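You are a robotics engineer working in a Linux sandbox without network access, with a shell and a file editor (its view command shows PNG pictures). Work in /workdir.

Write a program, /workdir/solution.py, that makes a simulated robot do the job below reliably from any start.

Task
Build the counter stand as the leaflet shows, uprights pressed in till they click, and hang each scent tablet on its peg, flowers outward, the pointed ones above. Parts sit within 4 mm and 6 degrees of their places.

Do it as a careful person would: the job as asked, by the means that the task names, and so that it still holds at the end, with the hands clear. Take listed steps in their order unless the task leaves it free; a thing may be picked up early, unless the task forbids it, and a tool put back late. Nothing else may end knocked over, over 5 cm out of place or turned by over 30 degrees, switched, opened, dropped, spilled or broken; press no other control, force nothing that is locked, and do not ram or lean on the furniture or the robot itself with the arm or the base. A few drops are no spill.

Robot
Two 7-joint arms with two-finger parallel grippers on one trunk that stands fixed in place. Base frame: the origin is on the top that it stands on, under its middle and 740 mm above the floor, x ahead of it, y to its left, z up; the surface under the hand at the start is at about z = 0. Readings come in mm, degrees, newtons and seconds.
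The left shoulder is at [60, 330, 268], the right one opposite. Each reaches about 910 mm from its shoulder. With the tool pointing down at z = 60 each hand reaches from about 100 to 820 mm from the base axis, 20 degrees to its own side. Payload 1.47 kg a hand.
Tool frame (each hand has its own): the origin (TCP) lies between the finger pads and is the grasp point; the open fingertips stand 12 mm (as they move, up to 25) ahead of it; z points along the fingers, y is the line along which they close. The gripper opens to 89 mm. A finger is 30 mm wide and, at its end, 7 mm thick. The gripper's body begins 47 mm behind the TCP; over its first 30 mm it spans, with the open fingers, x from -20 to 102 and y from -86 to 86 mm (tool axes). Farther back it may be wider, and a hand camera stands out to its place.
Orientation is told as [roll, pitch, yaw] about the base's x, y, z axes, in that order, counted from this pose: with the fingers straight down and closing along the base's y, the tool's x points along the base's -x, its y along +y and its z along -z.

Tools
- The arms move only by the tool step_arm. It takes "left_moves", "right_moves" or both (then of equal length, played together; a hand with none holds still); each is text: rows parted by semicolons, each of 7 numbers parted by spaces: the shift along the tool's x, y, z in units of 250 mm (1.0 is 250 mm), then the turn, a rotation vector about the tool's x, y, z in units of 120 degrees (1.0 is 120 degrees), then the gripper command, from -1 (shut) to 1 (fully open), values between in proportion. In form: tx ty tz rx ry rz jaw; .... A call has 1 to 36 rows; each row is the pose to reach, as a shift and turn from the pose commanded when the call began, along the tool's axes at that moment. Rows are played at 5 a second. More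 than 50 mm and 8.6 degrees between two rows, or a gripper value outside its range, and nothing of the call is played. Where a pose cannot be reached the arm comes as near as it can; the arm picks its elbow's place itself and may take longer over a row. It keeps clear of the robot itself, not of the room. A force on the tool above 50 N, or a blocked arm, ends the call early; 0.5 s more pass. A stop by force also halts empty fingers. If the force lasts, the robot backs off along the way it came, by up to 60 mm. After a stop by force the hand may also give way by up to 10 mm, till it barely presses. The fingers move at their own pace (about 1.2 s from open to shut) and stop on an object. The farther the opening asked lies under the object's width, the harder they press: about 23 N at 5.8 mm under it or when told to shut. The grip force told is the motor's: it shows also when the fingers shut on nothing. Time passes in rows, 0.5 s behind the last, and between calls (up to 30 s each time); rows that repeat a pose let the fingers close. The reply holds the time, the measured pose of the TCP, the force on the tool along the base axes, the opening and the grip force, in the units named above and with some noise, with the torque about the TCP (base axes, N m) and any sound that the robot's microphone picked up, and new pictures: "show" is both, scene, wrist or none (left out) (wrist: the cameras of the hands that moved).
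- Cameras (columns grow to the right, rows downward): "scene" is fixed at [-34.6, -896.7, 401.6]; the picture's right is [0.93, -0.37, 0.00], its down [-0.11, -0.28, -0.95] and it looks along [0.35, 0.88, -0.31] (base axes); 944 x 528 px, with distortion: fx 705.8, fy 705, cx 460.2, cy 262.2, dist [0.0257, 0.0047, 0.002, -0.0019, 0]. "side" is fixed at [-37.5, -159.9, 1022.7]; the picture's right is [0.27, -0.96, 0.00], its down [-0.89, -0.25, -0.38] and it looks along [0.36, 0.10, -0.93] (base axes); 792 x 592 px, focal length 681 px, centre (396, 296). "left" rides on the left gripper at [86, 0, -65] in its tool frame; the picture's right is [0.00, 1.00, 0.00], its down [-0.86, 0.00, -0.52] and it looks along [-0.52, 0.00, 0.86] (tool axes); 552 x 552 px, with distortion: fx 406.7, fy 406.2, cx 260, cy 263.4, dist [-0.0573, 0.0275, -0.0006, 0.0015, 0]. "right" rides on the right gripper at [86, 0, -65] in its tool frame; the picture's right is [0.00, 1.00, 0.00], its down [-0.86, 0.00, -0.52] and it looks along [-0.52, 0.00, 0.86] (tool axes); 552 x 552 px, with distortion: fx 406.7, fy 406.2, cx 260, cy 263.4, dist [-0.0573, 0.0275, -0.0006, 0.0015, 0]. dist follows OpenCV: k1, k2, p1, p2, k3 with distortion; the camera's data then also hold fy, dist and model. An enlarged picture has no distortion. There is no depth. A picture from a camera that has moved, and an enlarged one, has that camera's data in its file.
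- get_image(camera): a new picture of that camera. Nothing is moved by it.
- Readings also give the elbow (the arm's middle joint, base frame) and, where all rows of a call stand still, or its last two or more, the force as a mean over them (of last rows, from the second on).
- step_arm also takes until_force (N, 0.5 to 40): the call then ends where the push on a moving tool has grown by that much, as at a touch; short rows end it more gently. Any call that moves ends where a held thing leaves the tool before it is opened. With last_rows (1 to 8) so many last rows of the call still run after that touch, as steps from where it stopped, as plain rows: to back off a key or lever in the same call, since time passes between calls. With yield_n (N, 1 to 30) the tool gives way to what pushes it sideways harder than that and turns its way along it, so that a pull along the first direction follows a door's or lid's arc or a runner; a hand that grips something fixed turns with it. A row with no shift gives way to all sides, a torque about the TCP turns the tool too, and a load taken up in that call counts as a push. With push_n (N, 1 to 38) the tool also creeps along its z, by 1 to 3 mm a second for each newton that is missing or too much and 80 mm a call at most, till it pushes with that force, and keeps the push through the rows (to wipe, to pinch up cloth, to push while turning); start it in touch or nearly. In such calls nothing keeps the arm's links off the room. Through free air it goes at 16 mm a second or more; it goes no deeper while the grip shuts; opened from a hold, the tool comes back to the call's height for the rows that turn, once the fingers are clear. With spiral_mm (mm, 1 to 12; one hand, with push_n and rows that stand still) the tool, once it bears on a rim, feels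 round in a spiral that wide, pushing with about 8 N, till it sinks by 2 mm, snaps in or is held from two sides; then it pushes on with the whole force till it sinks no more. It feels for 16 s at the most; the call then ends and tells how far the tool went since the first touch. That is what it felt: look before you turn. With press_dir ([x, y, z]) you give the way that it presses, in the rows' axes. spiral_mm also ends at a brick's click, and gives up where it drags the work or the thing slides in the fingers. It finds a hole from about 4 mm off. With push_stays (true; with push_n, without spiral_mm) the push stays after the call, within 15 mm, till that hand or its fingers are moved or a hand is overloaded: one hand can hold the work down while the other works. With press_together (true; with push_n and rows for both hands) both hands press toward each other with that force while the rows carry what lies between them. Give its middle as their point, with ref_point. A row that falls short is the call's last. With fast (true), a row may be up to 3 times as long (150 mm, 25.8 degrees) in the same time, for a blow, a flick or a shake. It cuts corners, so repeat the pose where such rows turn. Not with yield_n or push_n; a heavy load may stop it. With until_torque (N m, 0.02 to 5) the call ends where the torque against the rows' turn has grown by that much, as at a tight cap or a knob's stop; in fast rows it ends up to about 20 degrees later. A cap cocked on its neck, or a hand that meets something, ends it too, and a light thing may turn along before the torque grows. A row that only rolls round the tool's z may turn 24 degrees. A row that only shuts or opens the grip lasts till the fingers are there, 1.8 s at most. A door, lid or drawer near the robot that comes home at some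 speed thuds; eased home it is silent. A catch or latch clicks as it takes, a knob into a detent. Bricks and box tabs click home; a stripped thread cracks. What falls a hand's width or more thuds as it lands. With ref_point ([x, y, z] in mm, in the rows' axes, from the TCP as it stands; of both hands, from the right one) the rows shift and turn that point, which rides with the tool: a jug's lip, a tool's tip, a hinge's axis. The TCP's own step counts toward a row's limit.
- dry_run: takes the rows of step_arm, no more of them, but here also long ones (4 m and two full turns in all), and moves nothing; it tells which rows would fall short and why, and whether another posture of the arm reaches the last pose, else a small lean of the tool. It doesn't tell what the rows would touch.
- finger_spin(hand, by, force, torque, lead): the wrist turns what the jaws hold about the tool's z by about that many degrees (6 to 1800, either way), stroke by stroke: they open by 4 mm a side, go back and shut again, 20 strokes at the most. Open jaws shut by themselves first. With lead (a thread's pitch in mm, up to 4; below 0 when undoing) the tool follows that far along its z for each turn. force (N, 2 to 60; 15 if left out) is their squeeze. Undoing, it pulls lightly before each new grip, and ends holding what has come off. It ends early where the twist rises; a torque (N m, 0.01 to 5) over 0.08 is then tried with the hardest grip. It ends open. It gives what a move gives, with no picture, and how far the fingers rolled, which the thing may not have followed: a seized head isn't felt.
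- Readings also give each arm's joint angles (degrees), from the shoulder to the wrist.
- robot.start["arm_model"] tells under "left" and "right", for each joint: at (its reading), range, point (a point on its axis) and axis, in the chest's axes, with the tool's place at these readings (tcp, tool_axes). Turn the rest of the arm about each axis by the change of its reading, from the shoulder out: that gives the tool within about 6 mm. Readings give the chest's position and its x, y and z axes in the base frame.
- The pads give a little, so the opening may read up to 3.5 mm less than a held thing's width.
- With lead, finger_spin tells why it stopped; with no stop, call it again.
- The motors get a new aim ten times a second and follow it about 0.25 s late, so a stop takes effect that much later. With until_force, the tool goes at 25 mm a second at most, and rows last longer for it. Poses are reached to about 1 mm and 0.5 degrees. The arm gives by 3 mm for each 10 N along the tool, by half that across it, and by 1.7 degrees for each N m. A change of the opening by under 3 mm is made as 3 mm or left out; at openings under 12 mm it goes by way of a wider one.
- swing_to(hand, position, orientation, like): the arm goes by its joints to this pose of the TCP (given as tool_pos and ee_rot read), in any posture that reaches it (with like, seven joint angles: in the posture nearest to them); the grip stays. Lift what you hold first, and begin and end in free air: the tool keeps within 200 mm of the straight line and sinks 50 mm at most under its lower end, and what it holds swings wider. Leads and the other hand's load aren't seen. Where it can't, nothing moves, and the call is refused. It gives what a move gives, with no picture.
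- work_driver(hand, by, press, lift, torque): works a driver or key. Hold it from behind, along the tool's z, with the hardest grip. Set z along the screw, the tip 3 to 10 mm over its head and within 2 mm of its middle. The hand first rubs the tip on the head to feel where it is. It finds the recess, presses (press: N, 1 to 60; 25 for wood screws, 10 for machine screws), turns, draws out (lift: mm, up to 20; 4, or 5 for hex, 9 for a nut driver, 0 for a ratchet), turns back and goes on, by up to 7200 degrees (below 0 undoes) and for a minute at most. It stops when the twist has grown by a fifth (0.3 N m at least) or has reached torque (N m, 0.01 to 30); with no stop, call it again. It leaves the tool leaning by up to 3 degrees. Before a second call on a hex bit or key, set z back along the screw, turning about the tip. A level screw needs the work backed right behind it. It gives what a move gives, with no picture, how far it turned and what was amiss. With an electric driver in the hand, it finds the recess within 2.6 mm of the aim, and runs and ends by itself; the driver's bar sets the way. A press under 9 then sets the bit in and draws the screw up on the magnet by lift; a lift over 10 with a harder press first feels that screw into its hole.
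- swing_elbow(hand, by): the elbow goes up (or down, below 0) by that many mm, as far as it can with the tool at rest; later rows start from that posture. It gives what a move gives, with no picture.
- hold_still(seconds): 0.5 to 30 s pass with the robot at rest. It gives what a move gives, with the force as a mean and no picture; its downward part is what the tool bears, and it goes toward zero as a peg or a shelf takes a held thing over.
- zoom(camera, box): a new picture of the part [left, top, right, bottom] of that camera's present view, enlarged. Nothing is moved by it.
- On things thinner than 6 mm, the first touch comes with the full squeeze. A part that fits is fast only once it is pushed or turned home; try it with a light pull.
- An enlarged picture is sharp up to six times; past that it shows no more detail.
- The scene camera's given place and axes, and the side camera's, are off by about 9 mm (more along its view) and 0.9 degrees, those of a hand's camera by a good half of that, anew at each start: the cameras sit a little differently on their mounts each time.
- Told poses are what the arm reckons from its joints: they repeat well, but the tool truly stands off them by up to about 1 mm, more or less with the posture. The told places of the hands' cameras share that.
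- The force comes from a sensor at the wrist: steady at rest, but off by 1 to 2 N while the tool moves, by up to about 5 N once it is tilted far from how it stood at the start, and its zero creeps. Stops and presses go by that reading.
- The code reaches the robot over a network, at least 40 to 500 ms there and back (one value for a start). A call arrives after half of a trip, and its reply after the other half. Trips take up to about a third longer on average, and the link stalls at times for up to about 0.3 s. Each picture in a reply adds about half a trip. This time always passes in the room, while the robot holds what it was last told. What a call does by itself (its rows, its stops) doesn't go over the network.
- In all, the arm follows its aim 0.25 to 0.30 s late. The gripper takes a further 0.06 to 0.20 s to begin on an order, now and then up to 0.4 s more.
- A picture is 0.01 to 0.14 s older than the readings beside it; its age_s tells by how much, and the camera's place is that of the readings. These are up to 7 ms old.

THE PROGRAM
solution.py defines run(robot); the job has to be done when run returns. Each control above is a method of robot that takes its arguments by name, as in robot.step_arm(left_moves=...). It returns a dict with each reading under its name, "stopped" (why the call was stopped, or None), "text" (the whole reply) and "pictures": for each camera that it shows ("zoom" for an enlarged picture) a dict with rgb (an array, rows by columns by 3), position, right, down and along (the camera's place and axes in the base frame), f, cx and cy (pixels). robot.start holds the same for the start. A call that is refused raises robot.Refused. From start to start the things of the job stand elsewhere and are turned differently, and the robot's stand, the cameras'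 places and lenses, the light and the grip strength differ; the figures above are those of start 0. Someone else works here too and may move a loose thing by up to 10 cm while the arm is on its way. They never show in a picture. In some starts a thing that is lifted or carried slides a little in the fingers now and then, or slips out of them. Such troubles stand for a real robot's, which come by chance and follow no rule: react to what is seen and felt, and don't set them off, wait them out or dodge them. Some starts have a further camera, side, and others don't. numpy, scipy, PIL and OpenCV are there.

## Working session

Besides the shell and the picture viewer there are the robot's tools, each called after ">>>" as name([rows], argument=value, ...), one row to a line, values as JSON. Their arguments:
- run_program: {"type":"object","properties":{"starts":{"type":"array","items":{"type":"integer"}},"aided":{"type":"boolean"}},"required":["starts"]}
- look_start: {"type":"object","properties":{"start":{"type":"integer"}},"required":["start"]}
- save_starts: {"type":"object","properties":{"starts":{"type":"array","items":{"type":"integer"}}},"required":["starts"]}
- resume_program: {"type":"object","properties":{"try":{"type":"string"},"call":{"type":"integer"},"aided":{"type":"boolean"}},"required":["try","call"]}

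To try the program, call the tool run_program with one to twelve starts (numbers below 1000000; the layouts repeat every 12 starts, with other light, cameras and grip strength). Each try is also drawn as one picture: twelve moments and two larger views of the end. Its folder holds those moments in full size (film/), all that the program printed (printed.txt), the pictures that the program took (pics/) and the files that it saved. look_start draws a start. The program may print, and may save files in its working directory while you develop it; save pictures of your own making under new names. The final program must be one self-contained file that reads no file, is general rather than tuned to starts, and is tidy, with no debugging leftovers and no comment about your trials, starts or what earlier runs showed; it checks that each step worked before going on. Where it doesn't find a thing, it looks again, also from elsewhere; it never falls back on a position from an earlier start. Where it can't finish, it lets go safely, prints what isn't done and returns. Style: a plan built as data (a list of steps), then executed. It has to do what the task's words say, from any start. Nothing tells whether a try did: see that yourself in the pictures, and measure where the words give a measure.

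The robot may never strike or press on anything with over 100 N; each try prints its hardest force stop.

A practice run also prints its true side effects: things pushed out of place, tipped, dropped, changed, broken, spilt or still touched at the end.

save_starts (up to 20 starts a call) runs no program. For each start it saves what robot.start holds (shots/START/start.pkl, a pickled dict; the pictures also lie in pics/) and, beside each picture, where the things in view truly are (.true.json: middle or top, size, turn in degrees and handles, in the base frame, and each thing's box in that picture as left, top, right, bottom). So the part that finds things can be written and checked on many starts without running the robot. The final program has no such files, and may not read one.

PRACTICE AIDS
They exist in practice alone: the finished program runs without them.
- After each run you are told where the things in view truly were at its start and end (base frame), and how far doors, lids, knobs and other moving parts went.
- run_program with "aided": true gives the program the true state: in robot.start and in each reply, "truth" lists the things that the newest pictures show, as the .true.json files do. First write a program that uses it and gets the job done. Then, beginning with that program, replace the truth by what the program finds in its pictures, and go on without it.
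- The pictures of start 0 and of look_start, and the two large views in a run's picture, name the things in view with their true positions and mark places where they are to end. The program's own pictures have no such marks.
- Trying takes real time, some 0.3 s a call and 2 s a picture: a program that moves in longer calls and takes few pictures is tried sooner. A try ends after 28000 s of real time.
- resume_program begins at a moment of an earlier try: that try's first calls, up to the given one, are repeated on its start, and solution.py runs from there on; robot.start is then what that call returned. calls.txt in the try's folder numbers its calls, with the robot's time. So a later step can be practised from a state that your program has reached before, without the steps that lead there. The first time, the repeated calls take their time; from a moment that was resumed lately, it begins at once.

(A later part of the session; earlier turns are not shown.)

View /workdir/tmp/ends040.png

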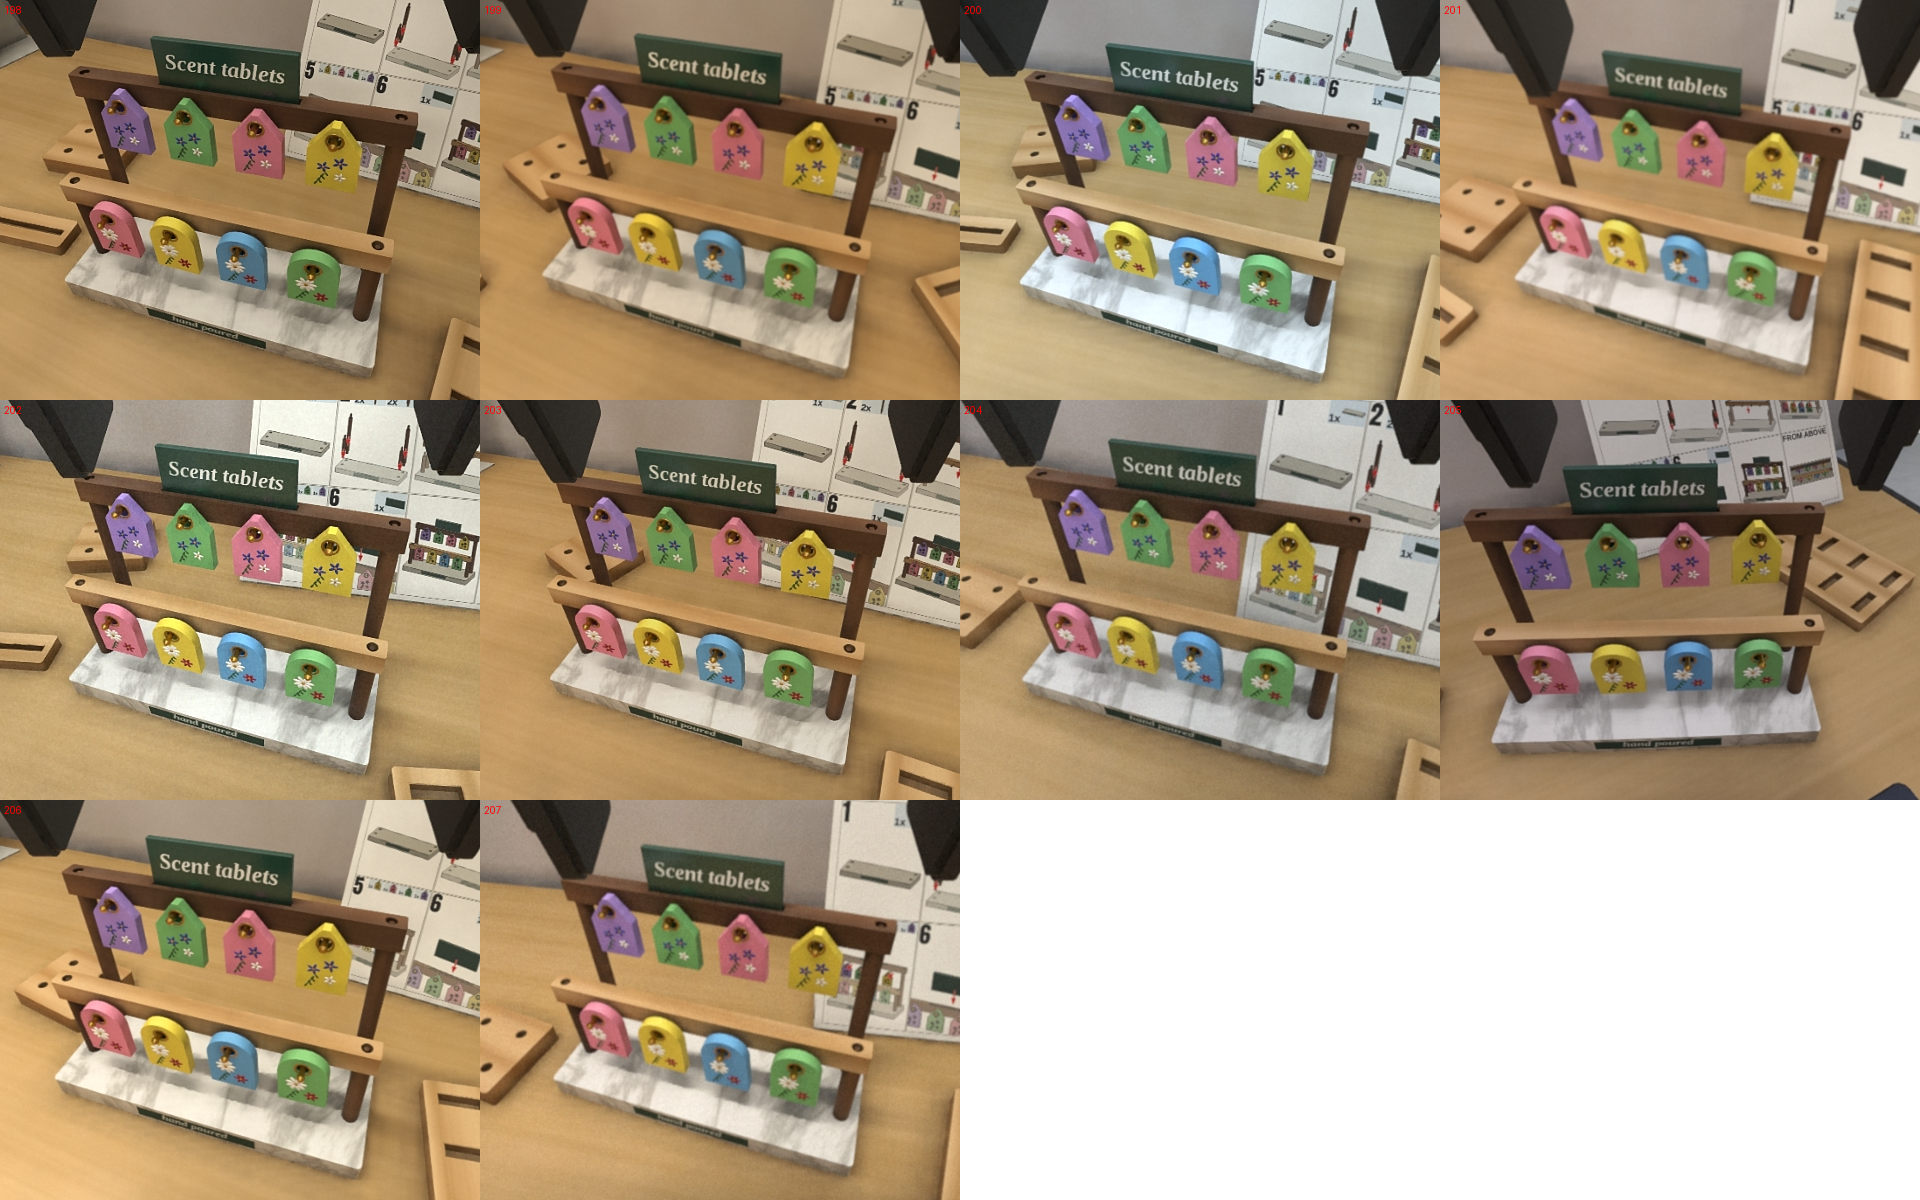

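>>> run_program(starts=[208,209,210])

```text
start 208: the program ran to its end; ended at 996 s after 399 calls; force stops 0; side effects: none; picture: runs/041_start208/film.png
truly, at the start (base frame, mm): marble stand base middle [387.0, -31.0, 12.0], turned -100.0 degrees; plain peg rail middle [255.0, -26.0, 11.0], turned -90.0 degrees; arched scent tablet middle [358.0, -334.0, 37.0], turned -93.0 degrees; arched scent tablet middle [255.0, -261.0, 37.0], turned -93.0 degrees; arched scent tablet middle [415.0, -269.0, 37.0], turned -93.0 degrees; arched scent tablet middle [304.0, -332.0, 37.0], turned -93.0 degrees; slotted peg rail middle [617.0, 161.0, 11.0], turned 72.0 degrees; pointed scent tablet middle [252.0, -329.0, 37.0], turned -93.0 degrees; pointed scent tablet middle [411.0, -337.0, 37.0], turned -93.0 degrees; pointed scent tablet middle [308.0, -264.0, 37.0], turned -93.0 degrees; pointed scent tablet middle [362.0, -266.0, 37.0], turned -93.0 degrees; header sign middle [212.0, 267.0, 31.0], turned -113.0 degrees; short upright middle [419.0, 299.0, 65.0], turned -70.0 degrees; short upright middle [439.0, 247.0, 65.0], turned -70.0 degrees; tall upright middle [466.0, 317.0, 107.0], turned -70.0 degrees; tall upright middle [486.0, 264.0, 107.0], turned -70.0 degrees
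truly, at the end (base frame, mm): marble stand base middle [387.0, -31.0, 12.0], turned -100.0 degrees; plain peg rail middle [362.0, -27.0, 113.0], turned -100.0 degrees; arched scent tablet middle [373.0, 65.0, 89.0], turned -100.0 degrees; arched scent tablet middle [362.0, 4.0, 89.0], turned -100.0 degrees; arched scent tablet middle [351.0, -57.0, 89.0], turned -100.0 degrees; arched scent tablet middle [341.0, -118.0, 89.0], turned -100.0 degrees; slotted peg rail middle [415.0, -36.0, 197.0], turned -100.0 degrees; pointed scent tablet middle [428.0, 57.0, 174.0], turned -100.0 degrees; pointed scent tablet middle [416.0, -4.0, 174.0], turned -100.0 degrees; pointed scent tablet middle [405.0, -65.0, 174.0], turned -100.0 degrees; pointed scent tablet middle [394.0, -126.0, 174.0], turned -100.0 degrees; header sign middle [428.0, -38.0, 224.0], turned -100.0 degrees; short upright middle [350.0, -165.0, 65.0], turned -120.0 degrees; short upright middle [399.0, 107.0, 65.0], turned 3.0 degrees; tall upright middle [403.0, -174.0, 107.0], turned -116.0 degrees; tall upright middle [453.0, 97.0, 107.0], turned -74.0 degrees
The stand is built and the tablets are hung.

start 209: the program ran to its end; ended at 1218 s after 502 calls; force stops 0; side effects: none; picture: runs/041_start209/film.png
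truly, at the start (base frame, mm): marble stand base middle [367.0, -5.0, 12.0], turned -84.0 degrees; plain peg rail middle [193.0, 68.0, 11.0], turned 77.0 degrees; arched scent tablet middle [286.0, -342.0, 37.0], turned -85.0 degrees; arched scent tablet middle [174.0, -283.0, 37.0], turned -85.0 degrees; arched scent tablet middle [334.0, -270.0, 37.0], turned -85.0 degrees; arched scent tablet middle [232.0, -347.0, 37.0], turned -85.0 degrees; slotted peg rail middle [482.0, -20.0, 11.0], turned -90.0 degrees; pointed scent tablet middle [180.0, -351.0, 37.0], turned -85.0 degrees; pointed scent tablet middle [339.0, -338.0, 37.0], turned -85.0 degrees; pointed scent tablet middle [227.0, -279.0, 37.0], turned -85.0 degrees; pointed scent tablet middle [281.0, -274.0, 37.0], turned -85.0 degrees; header sign middle [290.0, 265.0, 31.0], turned -86.0 degrees; short upright middle [374.0, 276.0, 65.0], turned -82.0 degrees; short upright middle [382.0, 220.0, 65.0], turned -82.0 degrees; tall upright middle [424.0, 282.0, 107.0], turned -82.0 degrees; tall upright middle [431.0, 227.0, 107.0], turned -82.0 degrees
truly, at the end (base frame, mm): marble stand base middle [367.0, -5.0, 12.0], turned -84.0 degrees; plain peg rail middle [342.0, -8.0, 113.0], turned -84.0 degrees; arched scent tablet middle [328.0, 84.0, 89.0], turned -84.0 degrees; arched scent tablet middle [333.0, 22.0, 89.0], turned -84.0 degrees; arched scent tablet middle [341.0, -40.0, 89.0], turned -84.0 degrees; arched scent tablet middle [348.0, -101.0, 89.0], turned -84.0 degrees; slotted peg rail middle [396.0, -2.0, 197.0], turned -84.0 degrees; pointed scent tablet middle [382.0, 90.0, 173.0], turned -84.0 degrees; pointed scent tablet middle [388.0, 29.0, 173.0], turned -84.0 degrees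; pointed scent tablet middle [395.0, -33.0, 173.0], turned -84.0 degrees; pointed scent tablet middle [402.0, -95.0, 173.0], turned -84.0 degrees; header sign middle [408.0, -1.0, 224.0], turned -84.0 degrees; short upright middle [341.0, 131.0, 65.0], turned -71.0 degrees; short upright middle [370.0, -144.0, 65.0], turned -114.0 degrees; tall upright middle [423.0, -138.0, 107.0], turned -124.0 degrees; tall upright middle [394.0, 136.0, 107.0], turned -52.0 degrees
mount the yellow arched tablet: it isn't in the fingers
the yellow arched tablet has slipped from the fingers
The stand is built and the tablets are hung.

start 210: the program ran to its end; ended at 1271 s after 544 calls; force stops 0; side effects: none; picture: runs/041_start210/film.png
truly, at the start (base frame, mm): marble stand base middle [324.0, -136.0, 12.0], turned -83.0 degrees; plain peg rail middle [155.0, 3.0, 11.0], turned 74.0 degrees; arched scent tablet middle [281.0, -450.0, 37.0], turned -97.0 degrees; arched scent tablet middle [182.0, -370.0, 37.0], turned -97.0 degrees; arched scent tablet middle [341.0, -388.0, 37.0], turned -97.0 degrees; arched scent tablet middle [227.0, -443.0, 37.0], turned -97.0 degrees; slotted peg rail middle [477.0, -115.0, 11.0], turned -92.0 degrees; pointed scent tablet middle [175.0, -437.0, 37.0], turned -97.0 degrees; pointed scent tablet middle [334.0, -456.0, 37.0], turned -97.0 degrees; pointed scent tablet middle [235.0, -376.0, 37.0], turned -97.0 degrees; pointed scent tablet middle [289.0, -382.0, 37.0], turned -97.0 degrees; header sign middle [285.0, 128.0, 31.0], turned -79.0 degrees; short upright middle [411.0, 171.0, 65.0], turned -81.0 degrees; short upright middle [420.0, 116.0, 65.0], turned -81.0 degrees; tall upright middle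 [460.0, 179.0, 107.0], turned -81.0 degrees; tall upright middle [469.0, 124.0, 107.0], turned -81.0 degrees
truly, at the end (base frame, mm): marble stand base middle [324.0, -136.0, 12.0], turned -83.0 degrees; plain peg rail middle [299.0, -138.0, 113.0], turned -83.0 degrees; arched scent tablet middle [282.0, -47.0, 89.0], turned -83.0 degrees; arched scent tablet middle [290.0, -108.0, 89.0], turned -82.0 degrees; arched scent tablet middle [298.0, -170.0, 89.0], turned -83.0 degrees; arched scent tablet middle [306.0, -231.0, 89.0], turned -83.0 degrees; slotted peg rail middle [353.0, -131.0, 197.0], turned -83.0 degrees; pointed scent tablet middle [337.0, -40.0, 173.0], turned -83.0 degrees; pointed scent tablet middle [345.0, -101.0, 173.0], turned -83.0 degrees; pointed scent tablet middle [352.0, -163.0, 173.0], turned -83.0 degrees; pointed scent tablet middle [362.0, -224.0, 173.0], turned -82.0 degrees; header sign middle [365.0, -130.0, 224.0], turned -82.0 degrees; short upright middle [294.0, 0.0, 65.0], turned -38.0 degrees; short upright middle [330.0, -274.0, 65.0], turned -91.0 degrees; tall upright middle [383.0, -267.0, 107.0], turned -37.0 degrees; tall upright middle [348.0, 7.0, 107.0], turned -119.0 degrees
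mount the pink arched tablet: it couldn't be set down
mount the pink arched tablet: it isn't in the fingers
the pink arched tablet has slipped from the fingers
mount the pink arched tablet: the hand was stopped on its way
the pink arched tablet has slipped from the fingers
The stand is built and the tablets are hung.
```

```bash
cd /workdir; export OMP_NUM_THREADS=1; python3 -c "
from PIL import Image, ImageDraw
import glob
W=Image.new('RGB',(552*3,552),'white')
for k,d in enumerate(sorted(glob.glob('runs/041_*'))):
    f=sorted(glob.glob(d+'/pics/*.png'))[-1]
    im=Image.open(f).convert('RGB').rotate(180); ImageDraw.Draw(im).text((4,4),d[-3:],fill='red')
    W.paste(im,(k*552,0))
W.save('tmp/ends041.png')
"; for d in runs/041_*; do cmp $d/solution.py solution.py && echo -n "same "; done; grep -c -i -E "pickle|_RESUME|truth|debug" solution.py
```

```text
same same same 0
```

View /workdir/tmp/ends041.png

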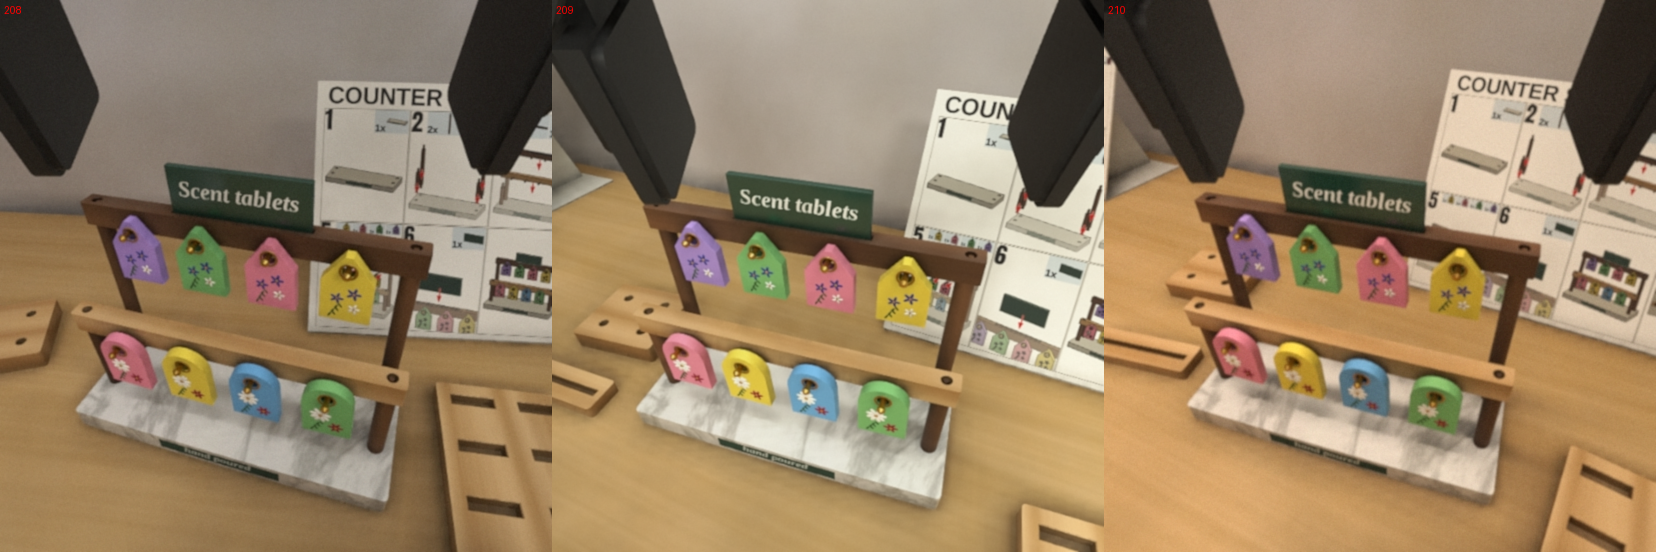

